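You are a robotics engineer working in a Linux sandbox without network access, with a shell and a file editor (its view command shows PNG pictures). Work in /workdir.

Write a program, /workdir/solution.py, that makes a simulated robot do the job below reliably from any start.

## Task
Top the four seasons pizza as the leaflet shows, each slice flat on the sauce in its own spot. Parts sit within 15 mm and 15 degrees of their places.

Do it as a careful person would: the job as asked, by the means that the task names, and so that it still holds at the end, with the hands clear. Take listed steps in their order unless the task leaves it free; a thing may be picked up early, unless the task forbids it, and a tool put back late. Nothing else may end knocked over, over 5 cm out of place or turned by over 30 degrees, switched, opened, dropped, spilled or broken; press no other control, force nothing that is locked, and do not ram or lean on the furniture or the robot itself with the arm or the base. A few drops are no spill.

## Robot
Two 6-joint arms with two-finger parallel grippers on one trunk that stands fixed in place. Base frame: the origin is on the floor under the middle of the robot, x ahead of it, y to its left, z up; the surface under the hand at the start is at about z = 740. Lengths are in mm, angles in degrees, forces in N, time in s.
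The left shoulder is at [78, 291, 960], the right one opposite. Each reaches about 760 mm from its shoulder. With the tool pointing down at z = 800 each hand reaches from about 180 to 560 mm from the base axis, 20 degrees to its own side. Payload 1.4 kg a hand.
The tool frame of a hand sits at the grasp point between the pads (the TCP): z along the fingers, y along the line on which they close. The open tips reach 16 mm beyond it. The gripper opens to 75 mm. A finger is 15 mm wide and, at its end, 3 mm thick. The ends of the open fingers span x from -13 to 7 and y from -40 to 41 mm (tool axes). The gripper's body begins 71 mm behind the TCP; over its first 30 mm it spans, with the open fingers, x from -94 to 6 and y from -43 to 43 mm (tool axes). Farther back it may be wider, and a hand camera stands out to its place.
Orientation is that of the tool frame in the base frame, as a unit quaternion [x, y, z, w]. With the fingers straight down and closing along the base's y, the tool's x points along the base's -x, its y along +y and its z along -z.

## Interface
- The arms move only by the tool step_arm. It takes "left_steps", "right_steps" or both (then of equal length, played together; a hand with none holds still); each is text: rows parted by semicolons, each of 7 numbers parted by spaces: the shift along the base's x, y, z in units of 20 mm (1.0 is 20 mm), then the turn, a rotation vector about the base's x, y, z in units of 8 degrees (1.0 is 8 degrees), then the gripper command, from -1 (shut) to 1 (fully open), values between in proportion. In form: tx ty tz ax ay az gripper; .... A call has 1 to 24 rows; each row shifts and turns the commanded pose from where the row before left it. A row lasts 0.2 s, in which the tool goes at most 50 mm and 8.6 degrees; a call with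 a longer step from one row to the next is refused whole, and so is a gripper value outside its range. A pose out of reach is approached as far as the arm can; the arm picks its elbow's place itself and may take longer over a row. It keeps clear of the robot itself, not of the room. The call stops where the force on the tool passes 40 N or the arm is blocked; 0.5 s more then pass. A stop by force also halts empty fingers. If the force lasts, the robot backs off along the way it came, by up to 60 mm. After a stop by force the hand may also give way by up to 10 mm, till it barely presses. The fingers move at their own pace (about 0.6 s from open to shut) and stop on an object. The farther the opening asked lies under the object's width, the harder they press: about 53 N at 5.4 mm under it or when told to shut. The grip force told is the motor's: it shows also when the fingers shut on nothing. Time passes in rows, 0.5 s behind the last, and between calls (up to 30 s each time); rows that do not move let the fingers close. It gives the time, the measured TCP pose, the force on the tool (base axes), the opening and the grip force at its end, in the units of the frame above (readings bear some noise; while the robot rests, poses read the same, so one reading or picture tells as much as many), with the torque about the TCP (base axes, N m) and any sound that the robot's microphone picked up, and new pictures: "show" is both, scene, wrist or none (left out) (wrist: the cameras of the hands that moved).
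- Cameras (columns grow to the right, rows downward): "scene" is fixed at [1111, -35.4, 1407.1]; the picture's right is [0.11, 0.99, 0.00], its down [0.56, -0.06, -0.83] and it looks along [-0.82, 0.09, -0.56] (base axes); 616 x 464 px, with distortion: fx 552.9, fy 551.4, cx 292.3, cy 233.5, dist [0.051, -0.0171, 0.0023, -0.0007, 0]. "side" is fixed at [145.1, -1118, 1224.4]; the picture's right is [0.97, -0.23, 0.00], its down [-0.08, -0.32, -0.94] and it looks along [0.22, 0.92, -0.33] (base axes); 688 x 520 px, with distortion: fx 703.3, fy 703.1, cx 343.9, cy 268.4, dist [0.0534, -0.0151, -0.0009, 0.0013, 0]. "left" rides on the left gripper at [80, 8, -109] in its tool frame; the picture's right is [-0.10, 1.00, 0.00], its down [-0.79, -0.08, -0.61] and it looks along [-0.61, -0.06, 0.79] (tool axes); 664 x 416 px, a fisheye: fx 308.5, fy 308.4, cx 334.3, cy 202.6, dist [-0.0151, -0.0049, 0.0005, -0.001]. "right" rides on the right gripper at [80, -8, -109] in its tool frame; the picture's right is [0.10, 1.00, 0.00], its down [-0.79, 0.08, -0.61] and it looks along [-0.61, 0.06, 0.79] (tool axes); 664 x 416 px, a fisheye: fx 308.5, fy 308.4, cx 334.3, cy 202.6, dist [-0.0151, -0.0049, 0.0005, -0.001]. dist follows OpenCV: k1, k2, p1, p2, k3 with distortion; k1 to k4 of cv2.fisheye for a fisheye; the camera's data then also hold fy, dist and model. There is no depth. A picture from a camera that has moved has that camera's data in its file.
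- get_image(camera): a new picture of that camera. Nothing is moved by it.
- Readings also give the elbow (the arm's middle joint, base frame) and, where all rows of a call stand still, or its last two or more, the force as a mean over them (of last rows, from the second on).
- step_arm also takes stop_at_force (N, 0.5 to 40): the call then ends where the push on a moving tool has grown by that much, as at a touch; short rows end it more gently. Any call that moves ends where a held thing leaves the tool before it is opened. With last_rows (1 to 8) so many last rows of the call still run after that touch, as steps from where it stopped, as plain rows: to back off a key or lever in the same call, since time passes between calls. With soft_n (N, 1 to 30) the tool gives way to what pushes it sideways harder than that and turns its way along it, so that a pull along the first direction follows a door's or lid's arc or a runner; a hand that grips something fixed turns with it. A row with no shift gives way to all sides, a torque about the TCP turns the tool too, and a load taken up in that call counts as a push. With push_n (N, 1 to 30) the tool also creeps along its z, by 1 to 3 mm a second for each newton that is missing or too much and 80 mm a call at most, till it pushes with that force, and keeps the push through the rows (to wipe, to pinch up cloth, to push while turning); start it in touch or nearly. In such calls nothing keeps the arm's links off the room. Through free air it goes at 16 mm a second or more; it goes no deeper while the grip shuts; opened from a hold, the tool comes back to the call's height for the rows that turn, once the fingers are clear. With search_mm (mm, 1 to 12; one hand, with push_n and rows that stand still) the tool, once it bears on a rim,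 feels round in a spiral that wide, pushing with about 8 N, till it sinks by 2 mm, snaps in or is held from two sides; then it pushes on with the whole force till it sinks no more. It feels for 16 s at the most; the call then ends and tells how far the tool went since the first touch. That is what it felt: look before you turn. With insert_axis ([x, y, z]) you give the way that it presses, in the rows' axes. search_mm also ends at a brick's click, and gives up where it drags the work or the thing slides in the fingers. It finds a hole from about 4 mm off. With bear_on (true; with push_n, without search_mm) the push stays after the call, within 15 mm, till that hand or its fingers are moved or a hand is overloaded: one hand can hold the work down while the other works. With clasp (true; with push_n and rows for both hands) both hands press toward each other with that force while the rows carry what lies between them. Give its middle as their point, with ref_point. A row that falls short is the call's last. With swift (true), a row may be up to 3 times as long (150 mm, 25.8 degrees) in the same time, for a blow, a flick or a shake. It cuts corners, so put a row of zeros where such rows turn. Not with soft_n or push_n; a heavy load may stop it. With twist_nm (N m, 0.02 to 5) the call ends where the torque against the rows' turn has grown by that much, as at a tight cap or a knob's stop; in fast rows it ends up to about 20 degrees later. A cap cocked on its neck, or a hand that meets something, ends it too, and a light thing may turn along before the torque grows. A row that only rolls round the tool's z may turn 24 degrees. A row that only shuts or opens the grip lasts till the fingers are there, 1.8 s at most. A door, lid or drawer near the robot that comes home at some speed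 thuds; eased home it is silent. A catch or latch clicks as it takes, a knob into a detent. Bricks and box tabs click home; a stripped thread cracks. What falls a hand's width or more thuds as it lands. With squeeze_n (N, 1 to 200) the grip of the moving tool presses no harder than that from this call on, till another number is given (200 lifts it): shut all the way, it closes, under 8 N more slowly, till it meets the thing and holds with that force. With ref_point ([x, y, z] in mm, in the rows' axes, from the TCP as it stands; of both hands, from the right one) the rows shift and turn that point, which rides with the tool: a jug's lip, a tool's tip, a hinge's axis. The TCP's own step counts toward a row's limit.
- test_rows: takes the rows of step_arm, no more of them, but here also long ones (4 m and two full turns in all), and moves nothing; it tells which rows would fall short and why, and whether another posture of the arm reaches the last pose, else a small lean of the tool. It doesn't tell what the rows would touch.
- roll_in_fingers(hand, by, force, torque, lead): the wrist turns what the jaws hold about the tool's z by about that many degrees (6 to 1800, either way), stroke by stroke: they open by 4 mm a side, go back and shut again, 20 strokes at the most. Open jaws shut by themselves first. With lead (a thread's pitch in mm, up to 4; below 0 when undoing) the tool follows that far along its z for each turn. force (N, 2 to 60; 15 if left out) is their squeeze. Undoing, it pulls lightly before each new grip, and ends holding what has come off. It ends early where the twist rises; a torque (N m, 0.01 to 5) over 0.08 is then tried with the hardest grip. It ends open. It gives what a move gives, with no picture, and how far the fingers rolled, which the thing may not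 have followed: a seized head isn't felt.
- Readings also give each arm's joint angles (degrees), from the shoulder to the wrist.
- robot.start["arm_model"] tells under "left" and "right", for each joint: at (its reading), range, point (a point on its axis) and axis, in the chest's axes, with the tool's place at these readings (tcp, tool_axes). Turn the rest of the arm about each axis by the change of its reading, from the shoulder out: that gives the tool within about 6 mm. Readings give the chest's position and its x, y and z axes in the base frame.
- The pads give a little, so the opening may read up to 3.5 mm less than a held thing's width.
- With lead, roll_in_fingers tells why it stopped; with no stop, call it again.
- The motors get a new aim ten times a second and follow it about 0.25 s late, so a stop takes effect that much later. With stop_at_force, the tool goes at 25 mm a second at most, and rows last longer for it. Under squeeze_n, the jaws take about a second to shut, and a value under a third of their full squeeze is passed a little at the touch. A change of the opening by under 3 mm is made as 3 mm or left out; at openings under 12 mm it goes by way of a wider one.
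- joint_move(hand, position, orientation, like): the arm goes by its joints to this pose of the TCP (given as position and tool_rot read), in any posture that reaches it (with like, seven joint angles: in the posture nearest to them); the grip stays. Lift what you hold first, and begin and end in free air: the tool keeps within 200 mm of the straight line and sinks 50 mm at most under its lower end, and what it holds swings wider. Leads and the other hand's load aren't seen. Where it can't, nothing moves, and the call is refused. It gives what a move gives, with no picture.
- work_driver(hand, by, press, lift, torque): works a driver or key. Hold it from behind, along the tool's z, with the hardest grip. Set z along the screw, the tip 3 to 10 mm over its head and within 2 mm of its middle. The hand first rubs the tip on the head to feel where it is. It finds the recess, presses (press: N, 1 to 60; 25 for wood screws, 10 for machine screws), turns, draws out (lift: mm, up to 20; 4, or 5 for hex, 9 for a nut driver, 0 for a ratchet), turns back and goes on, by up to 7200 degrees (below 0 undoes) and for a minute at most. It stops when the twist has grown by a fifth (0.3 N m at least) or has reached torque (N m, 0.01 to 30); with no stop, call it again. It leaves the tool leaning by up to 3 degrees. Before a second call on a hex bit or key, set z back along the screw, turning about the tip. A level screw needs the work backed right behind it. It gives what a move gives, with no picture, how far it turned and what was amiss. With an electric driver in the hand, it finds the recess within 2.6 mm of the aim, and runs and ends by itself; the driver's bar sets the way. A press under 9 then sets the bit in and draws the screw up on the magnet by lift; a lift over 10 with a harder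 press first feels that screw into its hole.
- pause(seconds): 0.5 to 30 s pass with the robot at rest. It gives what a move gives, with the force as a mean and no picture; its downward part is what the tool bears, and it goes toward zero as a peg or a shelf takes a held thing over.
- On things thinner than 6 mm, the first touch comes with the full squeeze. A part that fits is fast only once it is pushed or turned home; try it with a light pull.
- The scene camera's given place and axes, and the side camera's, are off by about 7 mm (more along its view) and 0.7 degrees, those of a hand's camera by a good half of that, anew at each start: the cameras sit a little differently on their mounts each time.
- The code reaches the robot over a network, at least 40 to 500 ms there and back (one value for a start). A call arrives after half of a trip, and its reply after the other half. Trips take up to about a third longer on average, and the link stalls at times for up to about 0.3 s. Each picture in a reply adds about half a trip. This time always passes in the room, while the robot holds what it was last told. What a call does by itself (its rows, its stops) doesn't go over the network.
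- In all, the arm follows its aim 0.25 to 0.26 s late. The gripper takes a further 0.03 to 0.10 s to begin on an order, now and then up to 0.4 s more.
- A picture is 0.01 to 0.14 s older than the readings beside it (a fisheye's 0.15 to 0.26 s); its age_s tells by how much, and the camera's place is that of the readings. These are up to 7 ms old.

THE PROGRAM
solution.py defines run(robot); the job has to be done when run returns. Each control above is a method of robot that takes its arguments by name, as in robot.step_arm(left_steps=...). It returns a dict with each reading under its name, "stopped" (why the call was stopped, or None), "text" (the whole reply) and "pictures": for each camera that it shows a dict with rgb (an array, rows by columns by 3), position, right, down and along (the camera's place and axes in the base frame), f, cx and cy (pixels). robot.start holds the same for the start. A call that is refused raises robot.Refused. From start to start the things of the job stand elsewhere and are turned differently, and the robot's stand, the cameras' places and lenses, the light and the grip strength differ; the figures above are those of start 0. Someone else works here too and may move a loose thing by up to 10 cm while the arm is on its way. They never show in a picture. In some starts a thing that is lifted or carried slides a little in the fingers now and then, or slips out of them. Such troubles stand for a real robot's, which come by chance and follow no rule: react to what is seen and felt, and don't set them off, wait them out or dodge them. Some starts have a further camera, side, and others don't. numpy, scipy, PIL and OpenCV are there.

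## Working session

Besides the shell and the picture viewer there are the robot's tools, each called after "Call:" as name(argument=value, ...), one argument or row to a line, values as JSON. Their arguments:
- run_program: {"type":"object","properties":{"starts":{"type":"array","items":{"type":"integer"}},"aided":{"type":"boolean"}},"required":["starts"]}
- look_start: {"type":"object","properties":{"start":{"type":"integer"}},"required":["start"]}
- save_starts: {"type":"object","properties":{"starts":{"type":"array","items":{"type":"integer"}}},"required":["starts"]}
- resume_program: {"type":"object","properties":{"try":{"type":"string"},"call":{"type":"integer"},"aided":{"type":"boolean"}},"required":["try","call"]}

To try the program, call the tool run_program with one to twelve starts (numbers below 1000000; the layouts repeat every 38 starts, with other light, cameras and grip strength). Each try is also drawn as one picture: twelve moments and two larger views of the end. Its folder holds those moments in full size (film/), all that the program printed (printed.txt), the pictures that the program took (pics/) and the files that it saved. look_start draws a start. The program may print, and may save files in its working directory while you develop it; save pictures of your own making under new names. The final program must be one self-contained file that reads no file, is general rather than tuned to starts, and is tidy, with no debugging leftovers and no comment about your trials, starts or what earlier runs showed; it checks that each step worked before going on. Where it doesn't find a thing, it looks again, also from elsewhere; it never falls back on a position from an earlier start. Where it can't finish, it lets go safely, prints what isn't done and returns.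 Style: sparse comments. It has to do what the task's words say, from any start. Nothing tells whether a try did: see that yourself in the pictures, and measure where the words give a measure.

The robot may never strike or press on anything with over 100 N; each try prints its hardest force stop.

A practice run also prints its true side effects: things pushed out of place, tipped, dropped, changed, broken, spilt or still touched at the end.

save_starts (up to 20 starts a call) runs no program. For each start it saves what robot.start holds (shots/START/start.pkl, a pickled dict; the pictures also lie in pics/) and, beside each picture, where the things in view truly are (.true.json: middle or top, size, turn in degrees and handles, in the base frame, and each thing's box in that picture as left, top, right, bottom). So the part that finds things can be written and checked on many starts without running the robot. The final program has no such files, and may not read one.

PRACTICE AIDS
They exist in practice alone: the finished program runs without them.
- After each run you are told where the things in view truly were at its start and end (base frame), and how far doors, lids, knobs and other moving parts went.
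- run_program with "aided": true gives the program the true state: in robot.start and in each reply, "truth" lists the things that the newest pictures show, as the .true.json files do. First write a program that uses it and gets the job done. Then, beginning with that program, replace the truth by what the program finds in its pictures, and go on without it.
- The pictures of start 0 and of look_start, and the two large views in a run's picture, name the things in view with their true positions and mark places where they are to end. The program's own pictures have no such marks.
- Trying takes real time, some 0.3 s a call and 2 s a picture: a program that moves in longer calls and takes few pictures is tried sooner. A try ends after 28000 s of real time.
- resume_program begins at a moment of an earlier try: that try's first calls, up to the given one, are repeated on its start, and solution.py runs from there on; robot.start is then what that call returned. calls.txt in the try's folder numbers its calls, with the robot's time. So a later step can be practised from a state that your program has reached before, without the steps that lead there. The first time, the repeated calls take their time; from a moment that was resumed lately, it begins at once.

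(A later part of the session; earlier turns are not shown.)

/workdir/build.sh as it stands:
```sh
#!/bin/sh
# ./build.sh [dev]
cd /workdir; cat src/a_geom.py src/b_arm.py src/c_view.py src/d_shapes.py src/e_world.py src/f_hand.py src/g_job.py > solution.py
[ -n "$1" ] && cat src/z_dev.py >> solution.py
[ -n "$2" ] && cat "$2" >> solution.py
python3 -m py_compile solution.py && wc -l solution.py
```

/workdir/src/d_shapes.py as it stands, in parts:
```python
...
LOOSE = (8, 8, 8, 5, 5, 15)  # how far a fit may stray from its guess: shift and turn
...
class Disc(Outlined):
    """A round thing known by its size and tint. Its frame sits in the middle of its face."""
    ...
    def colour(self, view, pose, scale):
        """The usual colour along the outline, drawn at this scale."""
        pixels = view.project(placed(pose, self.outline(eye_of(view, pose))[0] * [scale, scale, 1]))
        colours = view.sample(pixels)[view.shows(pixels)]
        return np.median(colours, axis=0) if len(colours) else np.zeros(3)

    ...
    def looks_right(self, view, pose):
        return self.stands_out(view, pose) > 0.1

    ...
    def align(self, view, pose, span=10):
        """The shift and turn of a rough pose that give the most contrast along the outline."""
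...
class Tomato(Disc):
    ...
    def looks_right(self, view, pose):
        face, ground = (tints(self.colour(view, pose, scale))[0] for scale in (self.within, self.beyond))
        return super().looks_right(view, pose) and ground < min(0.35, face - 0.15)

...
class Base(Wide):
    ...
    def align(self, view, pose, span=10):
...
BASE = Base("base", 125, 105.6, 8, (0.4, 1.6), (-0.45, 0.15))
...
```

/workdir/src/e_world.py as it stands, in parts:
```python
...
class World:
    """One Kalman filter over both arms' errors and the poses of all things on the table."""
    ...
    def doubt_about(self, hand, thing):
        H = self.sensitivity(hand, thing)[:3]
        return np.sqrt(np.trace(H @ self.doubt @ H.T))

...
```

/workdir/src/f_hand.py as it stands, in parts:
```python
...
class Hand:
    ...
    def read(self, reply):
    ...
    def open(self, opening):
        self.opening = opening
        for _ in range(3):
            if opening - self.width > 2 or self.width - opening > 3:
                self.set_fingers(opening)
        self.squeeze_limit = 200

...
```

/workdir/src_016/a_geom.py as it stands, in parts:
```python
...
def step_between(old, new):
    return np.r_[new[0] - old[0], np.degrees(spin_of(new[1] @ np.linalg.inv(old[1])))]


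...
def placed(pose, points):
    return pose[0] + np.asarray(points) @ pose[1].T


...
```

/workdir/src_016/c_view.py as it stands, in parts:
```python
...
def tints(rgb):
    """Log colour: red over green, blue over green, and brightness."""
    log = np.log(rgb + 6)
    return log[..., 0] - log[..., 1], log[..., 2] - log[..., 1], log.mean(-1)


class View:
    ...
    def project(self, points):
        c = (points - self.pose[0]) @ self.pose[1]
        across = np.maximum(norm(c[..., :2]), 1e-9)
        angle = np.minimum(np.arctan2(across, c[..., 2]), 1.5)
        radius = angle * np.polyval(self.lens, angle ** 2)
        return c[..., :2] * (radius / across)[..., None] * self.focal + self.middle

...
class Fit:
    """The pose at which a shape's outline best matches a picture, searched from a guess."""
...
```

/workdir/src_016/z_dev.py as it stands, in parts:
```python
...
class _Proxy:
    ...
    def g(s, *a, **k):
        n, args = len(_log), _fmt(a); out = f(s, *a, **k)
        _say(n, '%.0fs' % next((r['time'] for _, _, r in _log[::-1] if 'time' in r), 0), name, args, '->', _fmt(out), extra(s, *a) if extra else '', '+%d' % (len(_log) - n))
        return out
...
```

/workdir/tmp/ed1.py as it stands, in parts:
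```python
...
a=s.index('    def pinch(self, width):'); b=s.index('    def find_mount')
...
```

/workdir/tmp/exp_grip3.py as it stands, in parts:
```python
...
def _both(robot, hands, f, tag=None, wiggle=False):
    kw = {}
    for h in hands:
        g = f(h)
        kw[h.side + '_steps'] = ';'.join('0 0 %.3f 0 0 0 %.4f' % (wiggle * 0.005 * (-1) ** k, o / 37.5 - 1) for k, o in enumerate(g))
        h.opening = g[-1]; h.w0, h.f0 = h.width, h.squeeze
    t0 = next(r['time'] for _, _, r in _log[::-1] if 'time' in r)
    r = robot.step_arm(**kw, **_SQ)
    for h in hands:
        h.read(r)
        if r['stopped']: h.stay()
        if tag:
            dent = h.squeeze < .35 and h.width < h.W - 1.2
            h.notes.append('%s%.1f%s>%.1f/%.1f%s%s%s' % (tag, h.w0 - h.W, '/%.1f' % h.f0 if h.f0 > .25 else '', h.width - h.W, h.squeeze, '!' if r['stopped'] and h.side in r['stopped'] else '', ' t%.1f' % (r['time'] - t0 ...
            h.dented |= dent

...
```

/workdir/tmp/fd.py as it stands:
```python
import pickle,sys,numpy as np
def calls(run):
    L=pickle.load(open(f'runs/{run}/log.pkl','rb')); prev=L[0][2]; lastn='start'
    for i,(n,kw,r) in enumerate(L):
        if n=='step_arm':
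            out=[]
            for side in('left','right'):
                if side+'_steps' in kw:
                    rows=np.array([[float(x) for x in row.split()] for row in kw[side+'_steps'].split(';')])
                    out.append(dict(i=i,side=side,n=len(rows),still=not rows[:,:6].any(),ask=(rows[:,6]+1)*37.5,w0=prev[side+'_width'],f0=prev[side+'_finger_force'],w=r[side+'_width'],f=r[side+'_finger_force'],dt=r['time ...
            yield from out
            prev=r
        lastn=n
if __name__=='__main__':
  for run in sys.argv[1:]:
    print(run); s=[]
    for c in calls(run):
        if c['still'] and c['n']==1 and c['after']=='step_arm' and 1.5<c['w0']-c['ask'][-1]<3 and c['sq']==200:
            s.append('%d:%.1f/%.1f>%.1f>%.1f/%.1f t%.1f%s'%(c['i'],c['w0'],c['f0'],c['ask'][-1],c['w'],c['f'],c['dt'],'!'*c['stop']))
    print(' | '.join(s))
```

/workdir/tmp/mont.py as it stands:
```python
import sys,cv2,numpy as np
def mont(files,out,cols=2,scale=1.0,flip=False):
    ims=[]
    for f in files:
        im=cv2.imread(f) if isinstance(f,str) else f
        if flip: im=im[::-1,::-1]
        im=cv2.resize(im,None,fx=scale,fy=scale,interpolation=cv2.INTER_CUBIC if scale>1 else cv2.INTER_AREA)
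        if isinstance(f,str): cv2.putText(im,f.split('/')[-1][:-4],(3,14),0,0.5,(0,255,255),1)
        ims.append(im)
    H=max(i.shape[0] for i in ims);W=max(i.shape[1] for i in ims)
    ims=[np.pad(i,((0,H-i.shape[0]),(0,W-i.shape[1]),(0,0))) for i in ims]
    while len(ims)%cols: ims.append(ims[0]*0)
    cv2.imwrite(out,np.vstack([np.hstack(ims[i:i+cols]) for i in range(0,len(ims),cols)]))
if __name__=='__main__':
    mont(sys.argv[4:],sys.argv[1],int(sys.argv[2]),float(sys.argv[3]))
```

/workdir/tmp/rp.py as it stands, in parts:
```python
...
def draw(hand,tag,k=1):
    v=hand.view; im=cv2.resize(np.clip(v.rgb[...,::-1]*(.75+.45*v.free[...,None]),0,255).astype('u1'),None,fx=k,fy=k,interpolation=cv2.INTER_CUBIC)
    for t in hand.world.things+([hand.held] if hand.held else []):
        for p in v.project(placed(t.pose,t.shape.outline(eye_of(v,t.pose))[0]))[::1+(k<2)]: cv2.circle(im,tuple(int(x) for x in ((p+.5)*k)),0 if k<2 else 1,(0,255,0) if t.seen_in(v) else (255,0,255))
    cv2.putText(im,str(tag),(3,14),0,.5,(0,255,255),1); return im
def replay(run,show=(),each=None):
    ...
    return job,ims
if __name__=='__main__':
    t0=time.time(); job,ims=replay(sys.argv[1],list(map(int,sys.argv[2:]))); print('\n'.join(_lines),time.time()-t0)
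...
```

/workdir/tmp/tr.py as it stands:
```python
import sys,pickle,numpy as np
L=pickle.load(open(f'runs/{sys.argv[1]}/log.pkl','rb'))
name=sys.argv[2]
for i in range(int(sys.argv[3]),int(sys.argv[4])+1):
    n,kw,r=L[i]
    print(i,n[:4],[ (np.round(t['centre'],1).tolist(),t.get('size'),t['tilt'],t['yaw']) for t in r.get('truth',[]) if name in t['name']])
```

```bash
cd /workdir && sed -i "s/dent = h.squeeze < .35 and h.width < h.W - 1.2/dent = bool(h.squeeze < .35 and h.width < h.W - 1.2)/" tmp/exp_grip3.py && ./build.sh dev tmp/exp_grip3.py && python3 - <<'EOF'
import sys,glob,os; sys.path.insert(0,'/workdir/tmp')
from fd import *
f=lambda c:'%d:%.1f/%.1f>%s>%.1f/%.1f t%.1f%s'%(c['i'],c['w0'],c['f0'],np.round(c['ask'],1).tolist() if c['n']<4 else '%.1fx%d'%(c['ask'][-1],c['n']),c['w'],c['f'],c['dt'],'!'*c['stop']+'m'*(not c['still']))
for run in ('020_start0','020_start5'):
  print(run,' | '.join(f(c) for c in calls(run) if c['both']==2))
EOF
```

```text
1727 solution.py
020_start0 25:42.9/0.6>[42.3]>42.9/0.7 t0.9 | 25:45.1/0.0>[44.2]>45.1/0.1 t0.9 | 26:42.9/0.7>[35.3]>35.1/0.5 t1.0 | 26:45.1/0.1>[37.2]>37.0/0.0 t1.0 | 27:35.1/0.5>[32.9, 33.8]>34.8/0.0 t1.3m | 27:37.0/0.0>[34.8, 35.7]>34.4/2.4 t1.3m
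020_start5 29:43.0/0.1>[42.7]>43.0/0.1 t1.1 | 29:45.1/0.7>[44.2]>45.0/0.2 t1.1 | 30:43.0/0.1>[35.7]>36.0/0.0 t1.2 | 30:45.0/0.2>[37.2]>37.0/0.2 t1.2 | 31:36.0/0.0>[33.8, 34.7]>33.4/1.6 t1.3m | 31:37.0/0.2>[34.8, 35.7]>34.6/2.6 t1.3m | 32:33.4/1.6>[35.6]>36.4/0.0 t1.1 | 32:34.6/2.6>[36.8]>37.4/0.1 t1.1 | 33:36.4/0.0>[34.2, 35.1]>33.7/1.3 t1.3m | 33:37.4/0.1>[35.2, 36.1]>34.8/1.5 t1.3m | 34:33.7/1.3>[35.9]>36.6/0.1 t1.6 | 34:34.8/1.5>[37.0]>37.8/0.0 t1.6 | 35:36.6/0.1>[34.4, 35.3]>33.8/0.8 t1.3m | 35:37.8/0.0>[35.6, 36.5]>35.0/1.2 t1.3m | 36:33.8/0.8>[42.3]>41.9/0.0 t1.3 | 36:35.0/1.2>[43.8]>44.2/0.0 t1.3 | 37:41.9/0.0>[35.3]>35.0/1.0 t1.2 | 37:44.2/0.0>[36.8]>37.1/0.0 t1.2 | 38:35.0/1.0>[32.8, 33.7]>34.6/0.0 t2.2m | 38:37.1/0.0>[34.9, 35.8]>34.6/3.2 t2.2m
```

Call:
run_program(
  starts=[0,5],
  aided=true,
)

```text
start 0: the program ran to its end; ended at 294 s after 227 calls; force stops 0; side effects: top mozzarella0 broken; top tomato0 broken; top mushroom1 broken; top mushroom2 broken; top courgette2 broken; picture: runs/021_start0/film.png
truly, at the start (base frame, mm): pizza base middle [367.0, 39.0, 761.0], turned -46.0 degrees; mozzarella slice middle [512.0, -208.0, 750.0], turned -84.0 degrees; tomato slice middle [356.0, 400.0, 749.0], turned 167.0 degrees; tomato slice middle [471.0, 380.0, 749.0], turned 60.0 degrees; tomato slice middle [225.0, 417.0, 745.0], turned -84.0 degrees; mushroom slice middle [308.0, 306.0, 749.0], turned -96.0 degrees; mushroom slice middle [387.0, 297.0, 749.0], turned -96.0 degrees; mushroom slice middle [467.0, 288.0, 749.0], turned -96.0 degrees; courgette slice middle [342.0, -307.0, 749.0], turned -84.0 degrees; courgette slice middle [422.0, -298.0, 749.0], turned -84.0 degrees; courgette slice middle [501.0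, -289.0, 749.0], turned -84.0 degrees; olive ring middle [294.0, -231.0, 749.0], turned -84.0 degrees; olive ring middle [343.0, -226.0, 749.0], turned -84.0 degrees; olive ring middle [393.0, -220.0, 749.0], turned -84.0 degrees; olive ring middle [443.0, -215.0, 749.0], turned -84.0 degrees; round pizza board middle [433.0, 51.0, 746.0], turned -102.0 degrees
truly, at the end (base frame, mm): pizza base middle [367.0, 39.0, 761.0], turned -46.0 degrees; mozzarella slice middle [513.0, -207.0, 750.0], turned -84.0 degrees; tomato slice middle [356.0, 401.0, 749.0], turned 170.0 degrees; tomato slice middle [471.0, 381.0, 749.0], turned 58.0 degrees; tomato slice middle [225.0, 417.0, 745.0], turned -84.0 degrees; mushroom slice middle [308.0, 306.0, 749.0], turned -96.0 degrees; mushroom slice middle [388.0, 296.0, 749.0], turned -96.0 degrees; mushroom slice middle [467.0, 288.0, 749.0], turned -97.0 degrees; courgette slice middle [342.0, -307.0, 749.0], turned -84.0 degrees; courgette slice middle [422.0, -299.0, 749.0], turned -83.0 degrees; courgette slice middle [502.0, -289.0, 749.0], turned -83.0 degrees; olive ring middle [294.0, -232.0, 749.0], turned -84.0 degrees; olive ring middle [343.0, -226.0, 749.0], turned -84.0 degrees; olive ring middle [393.0, -221.0, 749.0], turned -84.0 degrees; olive ring middle [427.0, -258.0, 749.0], turned -83.0 degrees; blue topping tray middle [417.0, -259.0, 745.0], turned -84.0 degrees
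FAIL 286z-16 312z-16 283z-16 274z-16 257z-16/-51 280z-16/-51 226z-16/-51 296z-16 260z-16 268z-16 267z-16 304z-16 273z-16 240z-16 yaw -46 calls 228 pics 24 real 1495

start 5: the program ran to its end; ended at 278 s after 193 calls; force stops 0; side effects: top mozzarella0 broken; top tomato0 broken; top tomato2 broken; top mushroom1 broken; top mushroom2 broken; picture: runs/021_start5/film.png
truly, at the start (base frame, mm): pizza base middle [433.0, -93.0, 761.0], turned -93.0 degrees; mozzarella slice middle [486.0, -305.0, 750.0], turned -88.0 degrees; tomato slice middle [385.0, 255.0, 749.0], turned 122.0 degrees; tomato slice middle [216.0, 369.0, 745.0], turned -131.0 degrees; tomato slice middle [486.0, 295.0, 749.0], turned -106.0 degrees; mushroom slice middle [314.0, 189.0, 749.0], turned -88.0 degrees; mushroom slice middle [394.0, 191.0, 749.0], turned -88.0 degrees; mushroom slice middle [474.0, 193.0, 749.0], turned -88.0 degrees; courgette slice middle [308.0, -391.0, 749.0], turned -88.0 degrees; courgette slice middle [388.0, -388.0, 749.0], turned -88.0 degrees; courgette slice middle [468.0, -386.0, 749.0], turned -88.0 degrees; olive ring middle [266.0, -312.0, 749.0], turned -88.0 degrees; olive ring middle [316.0, -311.0, 749.0], turned -88.0 degrees; olive ring middle [366.0, -309.0, 749.0], turned -88.0 degrees; olive ring middle [416.0, -307.0, 749.0], turned -88.0 degrees; round pizza board middle [401.0, -48.0, 746.0], turned -97.0 degrees
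truly, at the end (base frame, mm): pizza base middle [433.0, -93.0, 761.0], turned -93.0 degrees; mozzarella slice middle [486.0, -308.0, 750.0], turned -88.0 degrees; tomato slice middle [386.0, 254.0, 749.0], turned 123.0 degrees; tomato slice middle [216.0, 369.0, 745.0], turned -131.0 degrees; tomato slice middle [487.0, 295.0, 749.0], turned -106.0 degrees; mushroom slice middle [316.0, 189.0, 749.0], turned -88.0 degrees; mushroom slice middle [395.0, 190.0, 749.0], turned -89.0 degrees; mushroom slice middle [475.0, 193.0, 749.0], turned -87.0 degrees; courgette slice middle [308.0, -392.0, 749.0], turned -88.0 degrees; courgette slice middle [390.0, -389.0, 749.0], turned -87.0 degrees; courgette slice middle [470.0, -383.0, 749.0], turned -89.0 degrees; olive ring middle [266.0, -314.0, 749.0], turned -88.0 degrees; olive ring middle [316.0, -312.0, 749.0], turned -88.0 degrees; olive ring middle [366.0, -310.0, 749.0], turned -88.0 degrees; olive ring middle [416.0, -309.0, 749.0], turned -88.0 degrees; steel topping tray middle [395.0, 232.0, 745.0], turned -88.0 degrees
FAIL 221z-16 326z-16 288z-16 338z-16 321z-16/6 363z-16/6 328z-16/6 264z-16 223z-16 266z-16 253z-16 296z-16 280z-16 253z-16 yaw -93 calls 194 pics 25 real 1318
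```

```bash
cd /workdir; for d in runs/021_*; do echo $d; grep -A2 "^RES" $d/trace.txt | grep -v "^[0-9]\|^--" | cut -c1-420; done
```

```text
runs/021_start0
RES mushroom W34.1 22 p1.0/0.8>-1.2/3.4 p1.8>-0.8/2.2 p2.2>-0.4/2.1 p0.7/0.6>-0.1/0.2 p2.9>-0.1/0.9 p2.9>-0.1/0.0 p-0.1/0.7>-3.0/0.0 DENT 
    
   
RES courgette W36.0 26 p1.0>-1.2/2.6 p1.4>-1.2/2.0 p1.7>-0.9/1.0 p1.0>-1.2/2.6 p1.7>-1.2/2.0 p1.7>-0.9/1.6 p0.3>-2.0/3.8 p1.0>-1.6/3.0 p1.4>-1.2/1.7 p0.6>-1.6/2.5 p1.4>-1.2/1.8 p1.7>-1.2/1.4 p-0.1>-1.2/0.0 t1.8 p1.7>-1.2/0.0 p1.7>-1.2/0.2 p-0.1>-3.1/0.0 DENT 
    
   
RES tomato W39.5 73 p1.6>-1.0/1.3 p1.9>-1.0/1.6 p1.9>-0.6/1.6 p1.2>-1.4/1.5 p1.6>-1.0/1.8 p1.9>-1.0/0.7 p0.1>-0.3/0.1 t1.7 p1.9>-1.0/0.9 p1.9>-0.6/0.2 p0.1/0.4>-1.8/1.7 p1.2>-1.8/1.3 p1.6>-1.4/1.2 p-0.3>-3.2/5.2 p-2.9/3.2>-4.0/3.2 p-1.0>-3.6/2.2 p-0.6>-3.2/2.2 p-0.3>-2.9/2.3 p0.1>-2.9/1.2 
    s0.1>-2.5/1.0 s0.5>-2.5/0.7 s0.5>-2.1/0.8 s0.8>-2.1/1.2 s-0.3>-2.9/1.3 s0.1>-2.9/1.1 s0.5/0.6>-2.5/1.1 s0.5>-2.5/0.4 s-0.3>-3.2/1.3 s-0.3>-2.9/2.3 
    k0.1>0.1/0.2 s0.1>-2.5/1.1 k-0.6/0.3>-0.6/0.4 s-0.6/0.4>-3.2/1.6 k-0.3>-0.3/0.0 s-0.3>-2.9/1.5
RES mozzarella W45.5 79 p1.1>-1.5/2.2 p1.9>-0.7/1.8 p1.9>-0.7/0.9 p1.1/0.4>-1.5/2.6 p1.9>-0.7/1.6 p1.9>-0.7/1.7 p0.4/0.4>-2.6/4.8 t1.7 p0.4>-2.6/5.4 p-0.4/11.3>-2.6/5.1 p0.4/0.6>-1.5/2.5 p1.5>-1.1/1.9 p1.9>-0.7/1.4 p-0.7>-3.3/1.8 p-0.4>-3.3/1.1 p-0.4>-3.0/0.8 p0.0>-3.0/0.6 p0.0>-3.0/0.3 DENT 
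    
   
RES mushroom W34.1 168 p1.4/0.5>-1.2/3.0 p2.2>-0.8/1.4 p2.2>-0.4/1.7 p0.7/0.7>-1.2/0.1 DENT 
    
   
RES courgette W36.0 174 p1.7>-1.2/1.8 p1.7>-0.9/1.4 p2.1>-0.9/0.5 p1.0>-1.6/2.4 p1.4>-1.2/1.6 p1.7>-0.9/1.3 p-0.1>-1.6/0.0 t1.6 DENT 
    
   
RES tomato W39.5 200 p1.6>-1.0/1.5 p1.9>-1.0/1.1 p1.9>-0.6/1.0 p1.2>-1.8/2.0 p1.6>-1.4/1.7 p1.6>-1.0/1.1 p0.8>-0.3/0.1 t1.6 p2.7>-0.3/0.1 p2.7>-0.3/0.2 p0.5>-2.5/0.2 DENT 
    
   
runs/021_start5
RES mushroom W34.4 28 p1.6>-1.0/1.6 p1.8>-0.9/1.3 p2.1>-0.7/0.7 p1.4>-1.4/1.3 p1.6>-1.0/1.1 p1.8>-0.9/1.3 p0.2/0.4>-2.2/2.9 p0.8>-1.8/2.0 p1.2>-1.4/1.7 t1.8 p0.6>-0.7/0.1 t1.7 p2.3>-0.7/0.1 p2.3>-0.7/0.1 p0.2>-2.8/0.0 t1.8 DENT 
    
   
RES courgette W36.0 33 p1.0>-1.4/2.5 p1.4>-1.2/1.4 p1.8>-1.0/1.2 p1.1>-1.4/2.3 p1.4>-1.1/2.0 p1.9>-1.0/1.4 p0.1>-2.0/4.5 p1.0>-1.4/2.8 p1.4>-1.2/2.2 t1.8 p0.8>-1.6/3.1 t1.7 p1.4>-1.3/2.0 p1.7>-1.0/1.2 p0.0>-1.7/0.0 t1.8 DENT 
    
   
RES tomato W39.5 75 p1.1>-1.5/1.7 t1.8 p1.4>-1.3/1.6 p1.8>-1.0/1.1 p1.1>-1.6/1.8 t1.8 p1.4>-1.3/1.3 p1.7>-1.1/1.3 p0.0>-2.3/3.4 p0.7>-1.9/1.8 p1.1>-1.5/1.9 p0.5>-0.5/0.1 t1.7 p2.5>-0.5/0.1 p2.5>-0.5/0.1 p-0.5>-3.5/0.0 DENT 
    
   
RES mozzarella W45.5 79 p0.9/0.4>-1.5/3.3 t1.8 p1.5>-1.0/2.2 p2.0>-0.7/1.6 p0.3/0.5>-1.2/0.0 t1.8 p1.7>-1.3/0.1 DENT 
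    
   
RES mushroom W34.1 119 p0.9/0.5>-1.5/3.5 p1.5>-1.2/2.0 p1.9>-0.7/2.2 p1.2>0.1/0.1 t1.8 p3.1>-0.0/0.0 p3.0>-0.0/0.0 p-0.0>-3.0/0.1 DENT 
    
   
RES courgette W36.0 126 p1.4/0.6>-1.1/2.3 p1.8>-0.8/2.1 p2.2>-0.6/1.5 p0.4/0.7>-1.8/4.0 t1.8 p1.0>-1.4/2.3 p1.4>-1.1/1.6 p1.0>-1.4/3.1 p1.4>-1.1/2.2 p1.9>-0.8/2.1 p0.2>-1.9/4.5 p1.1>-1.4/2.6 p1.6>-1.0/1.6 p-0.1>-1.3/0.2 t1.8 DENT 
    
   
RES tomato W39.5 166 p1.7/0.6>-1.1/0.8 p1.9>-0.9/1.1 p2.1>-0.7/0.7 p1.3/0.7>-1.3/2.3 p1.5>-1.2/1.4 p1.8>-1.0/0.8 p0.0/0.4>-1.1/0.0 t1.8 p1.9>-1.1/0.0 p1.8>-1.1/0.1 p0.8>-2.2/0.1 DENT 
    
   
```

```bash
cd /workdir
cut -c1-250 runs/019_start4/trace.txt | grep -v " move \|seat \|landing\|look \|set_fing\|forget" | head -48;  cut -c1-250 runs/019_start0/trace.txt | grep "stroke\|seat" | head -20
```

```text
1 8s find_base () -> True  +5
9 26s stroke (L [[590.7,93.2,762.8,400.0,31.0],[559.7,35.7,762.8,383.3,31.0],[513.9,-11.1,762.8,366.7,31.0],[456.9,-44.1,762.8,350.0,31.0]]) -> [516.8,181.3]  +3
12 30s find_base ([516.8,181.3]) -> True  +2
14 35s stroke (L [[591.0,94.3,762.9,400.0,31.0],[560.1,36.8,762.9,383.3,31.0],[514.2,-10.0,762.9,366.7,31.0],[457.2,-43.1,762.9,350.0,31.0]]) -> [517.1,182.4]  +2
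16 38s find_base ([517.1,182.4]) -> True  +2
18 43s stroke (L [[590.8,93.5,763.0,400.0,31.0],[559.8,36.1,763.0,383.3,31.0],[513.9,-10.7,763.0,366.7,31.0],[456.9,-43.8,763.0,350.0,31.0]]) -> [516.8,181.6]  +2
20 47s find_base ([516.8,181.6]) -> True  +2
22 52s stroke (L [[591.4,93.5,763.5,400.0,31.0],[560.4,36.0,763.5,383.3,31.0],[514.6,-10.8,763.5,366.7,31.0],[457.6,-43.9,763.5,350.0,31.0]]) -> [517.5,181.6]  +2
24 55s find_base ([517.5,181.6]) -> True  +2
26 61s stroke (L [[584.7,95.4,760.1,400.0,26.0],[553.8,37.9,760.1,383.3,26.0],[507.9,-8.9,760.1,366.7,26.0],[450.9,-41.9,760.1,350.0,26.0]]) -> [510.8,183.5]  +2
28 64s find_base ([510.8,183.5]) -> True  +2
30 69s stroke (L [[584.6,91.4,755.7,400.0,31.0],[556.4,35.2,755.7,384.2,31.0],[514.2,-11.7,755.7,368.3,31.0],[461.2,-46.6,755.7,352.5,31.0]]) -> [510.6,179.5]  +2
32 73s find_base ([510.6,179.5]) -> True  +2
36 81s shift ([595.5,88.4,767.5,400.0,36.0] 2) -> 1.2  +1
38 85s shut () -> 13.8  +1
   STOP 39 stopped in row 12 (left hand): the held thing left the tool; the commanded pose is now the
34 91s stroke (L [[594.2,89.0,763.5,400.0,36.0],[563.3,31.5,763.5,383.3,36.0],[517.4,-15.3,763.5,366.7,36.0],[460.4,-48.3,763.5,350.0,36.0]]) -> [506.4,101.4]  +8
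42 94s find_base ([506.4,101.4]) -> True  +2
46 101s shift ([571.2,224.2,766.1,330.0,31.0] 2) -> 0.8  +1
48 105s shut () -> 16.0  +1
44 112s stroke (L [[571.5,222.9,762.3,330.0,31.0],[593.9,186.2,762.3,318.3,31.0],[608.2,145.5,762.3,306.7,31.0],[613.9,102.6,762.3,295.0,31.0]]) -> [509.3,55.4]  +8
52 114s find_base ([509.3,55.4]) -> True  +2
57 127s shift ([596.9,5.4,766.7,410.0,36.0] 2) -> 0.8  +1
59 131s shut () -> 16.3  +1
   STOP 60 stopped in row 5 (right hand): the held thing left the tool; the commanded pose is now the
54 136s stroke (R [[597.1,5.8,762.7,410.0,36.0],[564.5,-34.0,762.7,395.0,36.0],[522.9,-64.1,762.7,380.0,36.0],[474.9,-82.6,762.7,365.0,36.0]]) -> [503.4,70.1]  +9
63 142s find_base ([503.4,70.1]) -> True  +3
69 155s shift ([525.2,-45.7,766.6,370.0,14.0] 2) -> 1.5  +2
72 160s shut () -> 15.4  +1
66 166s stroke (R [[524.5,-46.2,762.6,370.0,14.0],[491.2,-55.1,762.6,360.0,14.0],[456.8,-58.2,762.6,350.0,14.0],[422.4,-55.3,762.6,340.0,14.0]]) -> [462.4,53.2]  +10
76 172s find_base ([462.4,53.2]) -> True  +3
81 180s shift ([426.0,165.7,766.7,380.0,14.0] 2) -> 0.4  +1
83 184s shut () -> 16.3  +1
79 190s stroke (L [[426.9,166.3,762.4,380.0,14.0],[452.7,168.9,762.4,372.5,14.0],[478.6,168.2,762.4,365.0,14.0],[504.2,164.0,762.4,357.5,14.0]]) -> [498.3,48.5]  +8
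87 192s find_base ([498.3,48.5]) -> True  +2
91 198s shift ([494.5,162.0,766.2,360.0,14.0] 2) -> 0.6  +1
93 202s shut () -> 15.0  +1
89 207s stroke (L [[494.7,162.0,762.3,360.0,14.0],[503.2,162.5,762.3,357.5,14.0],[511.7,162.6,762.3,355.0,14.0],[520.3,162.4,762.3,352.5,14.0]]) -> [505.1,48.3]  +8
97 209s find_base ([505.1,48.3]) -> True  +2
9 209s seat_base () -> True  +90
99 209s plan_transfer (mozz[609, -180, 758] spot[0, 0] (R L)) -> (R 20 g10)  +0
102 216s plan_transfer (mozz[609, -180, 758] spot[0, 0] (R)) -> (R 20 g10)  +0
102 221s shift ([609.2,-180.4,761.8,9.7,20.0] 2) -> 2.0  +2
104 223s shift ([609.2,-180.4,747.3,9.7,20.0]) -> 0.6  +2
99 227s pick (mozz[609, -180, 758] spot[0, 0]) -> R  +10
111 234s shift ([498.6,44.6,780.9,39.7,20.0] 1.2) -> 1.2  +2
113 237s shift ([498.6,44.6,764.9,39.7,20.0]) -> 1.3  +2
109 239s place (R spot[0, 0]) -> None  +9
9 17s seat () -> [438.9,45.5]  +0
9 39s stroke (L [[374.3,150.0,762.9,360.0,14.0],[423.4,155.3,762.9,345.8,14.0],[472.4,148.6,762.9,331.7,14.0],[518.4,130.5,762.9,317.5,14.0]]) -> [398.5,45.5]  +9
20 40s seat () -> [440.6,45.2]  +0
20 59s stroke (L [[313.7,116.8,762.7,410.0,14.0],[336.6,130.2,762.7,402.5,14.0],[361.1,140.4,762.7,395.0,14.0],[386.8,147.3,762.7,387.5,14.0]]) -> [440.2,45.1]  +8
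30 62s seat () -> [441.8,45.5]  +0
30 77s stroke (L [[322.1,-21.4,763.1,300.0,14.0],[329.9,-20.1,763.1,300.8,14.0],[337.6,-18.7,763.1,301.7,14.0],[345.3,-17.2,763.1,302.5,14.0]]) -> [442.3,44.7]  +8
40 79s seat () -> [442.2,45.5]  +0
40 94s stroke (L [[333.6,-17.9,763.0,300.0,14.0],[336.5,-16.2,763.0,300.0,14.0],[339.4,-14.5,763.0,300.0,14.0],[342.3,-12.9,763.0,300.0,14.0]]) -> [442.1,45.0]  +8
50 96s seat () -> [442.5,45.7]  +0
9 96s seat_base () -> True  +41
```

```bash
cd /workdir && cut -c1-150 runs/019_start4/trace.txt | grep "look \|forget" | head -26; python3 tmp/tr.py 019_start0 "pizza base" 9 50 | awk 'NR%3==1' | cut -c1-120; python3 tmp/rp.py 019_start4 8 11 15 35 >/dev/null
```

```text
3 4s look () -> None L bas(-4,6,-3,2) tom(-12,3,2) mus(-6,3,-0,2) oli(-141,802,-0) boa +1
4 4s forget_base () -> None  +0
5 8s look () -> None L boa bas(-6,3,-2,-0) +1
8 16s look () -> None R mus(-6,2,-0,-0) boa(-5,2,-0) bas(-6,1,-2,0) +1
12 26s forget_base () -> None  +0
11 26s look () -> None L  +1
12 26s forget_base () -> None  +0
13 30s look () -> None L boa bas(-6,2,-2,0) +1
16 35s forget_base () -> None  +0
15 35s look () -> None L  +1
16 35s forget_base () -> None  +0
17 38s look () -> None L boa bas(-6,2,-2,0) +1
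20 43s forget_base () -> None  +0
19 43s look () -> None L  +1
20 43s forget_base () -> None  +0
21 47s look () -> None L boa bas(-6,2,-2,-0) +1
24 52s forget_base () -> None  +0
23 52s look () -> None L  +1
24 52s forget_base () -> None  +0
25 55s look () -> None L bas(-12,3,-4,0) boa(-11,10,-0) +1
28 61s forget_base () -> None  +0
27 61s look () -> None L  +1
28 61s forget_base () -> None  +0
29 64s look () -> None L boa bas(-15,4,-8,-0) +1
32 69s forget_base () -> None  +0
31 69s look () -> None L  +1
9 step [([367.0, 39.0, 761.0], [250.0, 250.0, 17.0], 0, -46.0)]
12 step [([367.0, 39.0, 761.0], [250.0, 250.0, 17.0], 0, -46.0)]
15 step [([395.0, 48.0, 761.0], [250.0, 250.0, 17.0], 0, -66.0)]
18 step [([396.0, 48.0, 761.0], [250.0, 250.0, 17.0], 0, -66.0)]
21 get_ [([396.0, 48.0, 761.0], [250.0, 250.0, 17.0], 0, -66.0)]
24 step [([397.0, 44.0, 761.0], [250.0, 250.0, 17.0], 0, -69.0)]
27 step [([415.0, 42.0, 761.0], [250.0, 250.0, 17.0], 0, -92.0)]
30 step [([415.0, 42.0, 761.0], [250.0, 250.0, 17.0], 0, -92.0)]
33 step [([415.0, 42.0, 761.0], [250.0, 250.0, 17.0], 0, -92.0)]
36 step [([426.0, 45.0, 761.0], [250.0, 250.0, 17.0], 0, -91.0)]
39 get_ [([426.0, 45.0, 761.0], [250.0, 250.0, 17.0], 0, -91.0)]
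42 step [([426.0, 45.0, 761.0], [250.0, 250.0, 17.0], 0, -91.0)]
45 step [([428.0, 46.0, 761.0], [250.0, 250.0, 17.0], 0, -91.0)]
48 step [([428.0, 46.0, 761.0], [250.0, 250.0, 17.0], 0, -91.0)]
```

View /workdir/tmp/a.png

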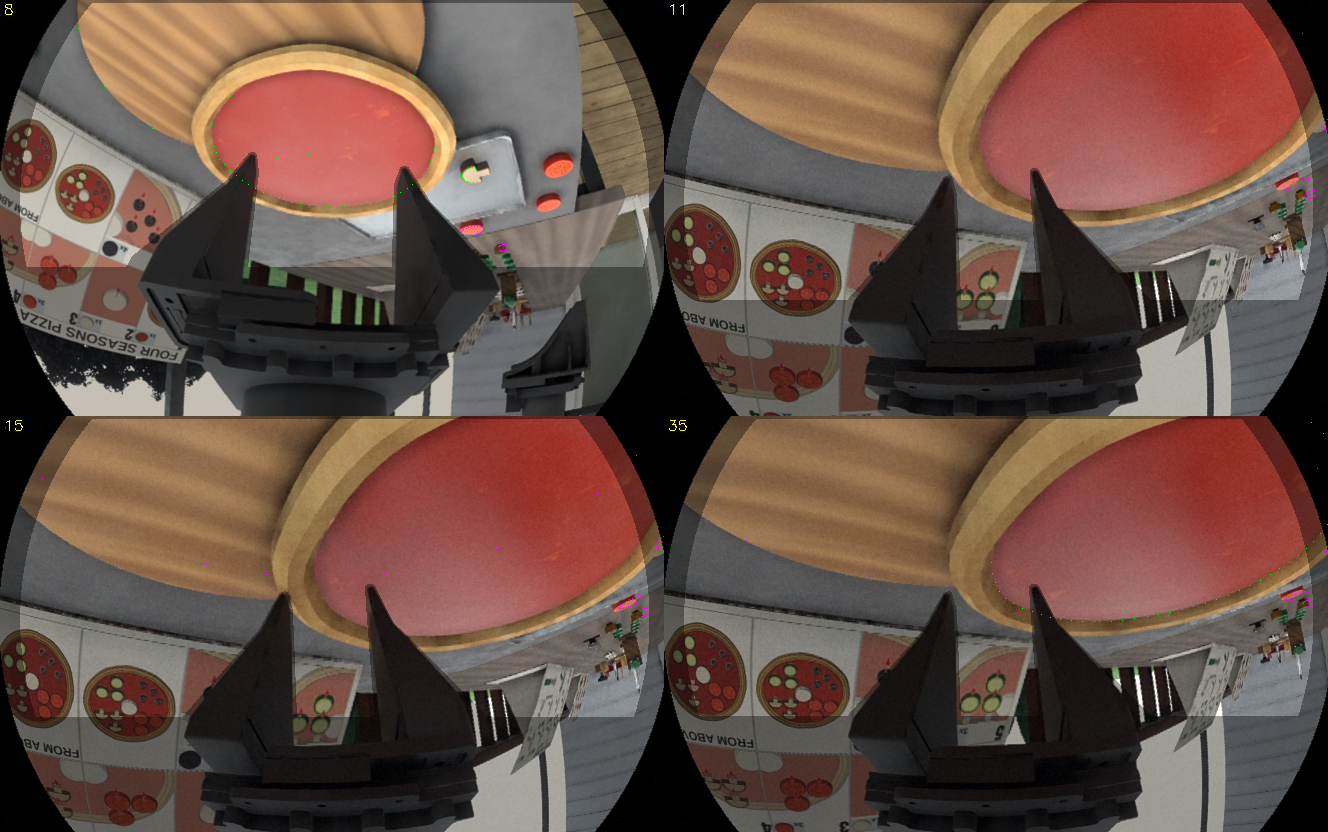

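```bash
cd /workdir && for r in 019_start0 019_start4; do grep -A1 " shut " runs/$r/trace.txt | grep " move " | sed 's/(.*\] *\(\[[^]]*\]\)) ->/\1 ->/' | cut -c1-150; done; python3 - <<'EOF'
import sys; sys.path.insert(0,'/workdir/tmp'); sys.argv=['x']
exec(open('/workdir/tmp/rp.py').read().split("if __name__")[0])
def each(i,h,r):
    b=h.world.base
    if i in (8,35,45,56) and b:
        v=h.view
        for s in (0.97,1.1): c=BASE.colour(v,b.pose,s); print(i,s,c.round(),np.round(tints(c),2))
        print(Fit(v,BASE,b.pose,LOOSE).support)
    if i==8: each.p=b.pose
    if i in (11,15):
        v=h.view
        for s in (0.97,1.1): c=BASE.colour(v,each.p,s); print(i,s,c.round(),np.round(tints(c),2))
        f=Fit(v,BASE,each.p,LOOSE); print(f.support,f.sight,step_between(each.p,f.pose))
    if i>60: raise SystemExit
replay('019_start4',(),each)
EOF
```

```text
25 56s move [387.1,147.1,756.6,387.5,14.0] -> True [11.1,5.1,-5.8] +1
35 74s move [345.3,-17.1,757.2,302.5,14.0] -> True [5.0,1.7,-5.1] +1
45 91s move [342.5,-12.5,757.0,300.0,14.0] -> True [2.2,3.2,-5.6] +1
49 109s move [613.5,104.0,756.1,295.0,31.0] -> True [-5.0,-7.4,-3.8] +1
73 163s move [423.1,-54.9,756.6,340.0,14.0] -> True [-13.8,-3.9,-6.8] +1
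84 187s move [503.3,163.4,756.7,357.5,14.0] -> True [15.6,-1.8,-4.2] +1
94 204s move [520.1,162.3,756.2,352.5,14.0] -> True [6.9,1.8,-5.1] +1
8 0.97 [153.  76.  70.] [ 0.66 -0.08  4.6 ]
8 1.1 [156. 120.  76.] [ 0.25 -0.42  4.78]
1.0
11 0.97 [144.  86.  74.] [ 0.48 -0.14  4.64]
11 1.1 [141.  93.  73.] [ 0.4  -0.23  4.65]
0.5878047966957093 0.6597938144329897 [ 4.16  2.25  1.41  0.06 -4.76 -8.24]
15 0.97 [138.  72.  68.] [ 0.62 -0.04  4.54]
15 1.1 [131.  77.  69.] [ 0.5  -0.11  4.55]
0.5517633381827932 0.6288659793814433 [ 3.25  0.2   6.62 -0.14 -3.1  -9.21]
35 0.97 [112.  69.  63.] [ 0.45 -0.1   4.44]
35 1.1 [93. 72. 45.] [ 0.24 -0.42  4.29]
0.7852751734999359
45 0.97 [114.  71.  65.] [ 0.44 -0.08  4.46]
45 1.1 [95. 68. 40.] [ 0.31 -0.48  4.25]
0.8082122306218222
56 0.97 [137.  76.  64.] [ 0.55 -0.17  4.54]
56 1.1 [122.  93.  59.] [ 0.26 -0.42  4.54]
0.9046551185021033
```

```bash
cd /workdir && cat > tmp/t7.py <<'EOF'
import sys; sys.path.insert(0,'/workdir/tmp')
exec(open('/workdir/tmp/rp.py').read().split("if __name__")[0])
orig=World.sighting; ims=[]
def sighting(s,hand,thing):
    out=orig(s,hand,thing)
    if thing.shape is BASE and len(_log)-1 in (11,15,19,35):
        v=hand.view; print(len(_log)-1,'doubt',s.doubt_about(hand,thing),out[0],out[1] and (out[1].support,step_between(thing.pose,out[1].pose)))
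        ims.append(draw(hand,len(_log)-1))
        for p in v.project(placed(thing.pose,BASE.points)): cv2.circle(ims[-1],tuple(int(x) for x in p),1,(255,255,0))
        for span in (10,20):
            p=Disc.align(BASE,v,thing.pose,span); f=Fit(v,BASE,p,[15,15,20,5,5,.1],(14,9,6,4)); g=Fit(v,BASE,f.pose,LOOSE); print('   ',span,step_between(thing.pose,p),step_between(thing.pose,g.pose),g.support,BASE.looks_right(v,g.pose))
        for p in v.project(placed(g.pose,BASE.points)): cv2.circle(ims[-1],tuple(int(x) for x in p),1,(0,255,0))
    if len(_log)>37: mont(ims,'tmp/a.png',2); raise SystemExit
    return out
World.sighting=sighting
replay('019_start4')
EOF
python3 tmp/t7.py
```

```text
11 doubt 4.0090966892664115 0.6428571428571429 (np.float64(0.5878047966957093), array([ 4.16,  2.25,  1.41,  0.06, -4.76, -8.24]))
    10 [10. -6.  0.  0. -0.  0.] [13.52 -5.63  5.62 -0.86 -2.67 -2.69] 0.8939393939393939 True
    20 [20.  4.  0.  0. -0.  0.] [13.66 -5.54  5.6  -0.87 -2.62 -2.62] 0.8939393939393939 True
15 doubt 3.8657856271792057 0.6494845360824743 (np.float64(0.5601010627746582), array([ 4.18, -2.23,  6.99, -0.35, -2.66, -1.49]))
    10 [ 4. 10.  0.  0. -0. -0.] [ 9.11 -4.44  8.06 -0.4  -1.83 -1.93] 0.8571428571428571 True
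    20 [16. 20.  0.  0. -0. -0.] [ 9.94 -3.97  7.93 -0.46 -1.6   0.1 ] 0.7419354838709677 True
19 doubt 3.869121480956951 0.6632653061224489 (np.float64(0.5091383218765259), array([ 1.2 ,  0.96,  4.97,  1.22, -5.11, -8.32]))
    10 [10. 10.  0.  0.  0. -0.] [14.65 -5.4  10.58 -0.72 -2.6   1.24] 0.8636363636363636 True
    20 [20. 20.  0.  0.  0. -0.] [14.47 -5.27 10.72 -0.82 -2.59  0.45] 0.9167853722205529 True
35 doubt 3.9531496571991434 0.6421052631578947 (np.float64(0.8117446645100911), array([ 0.52, -3.67,  2.65, -0.16, -1.18, -0.41]))
    10 [10.  4.  0.  0. -0. -0.] [ 3.39 -1.51  1.98 -0.09 -0.74  0.68] 0.7913997431270412 True
    20 [12.  6.  0.  0. -0. -0.] [ 5.13 -0.29  1.59  0.04 -0.43 -0.25] 0.7457934870485399 True
```

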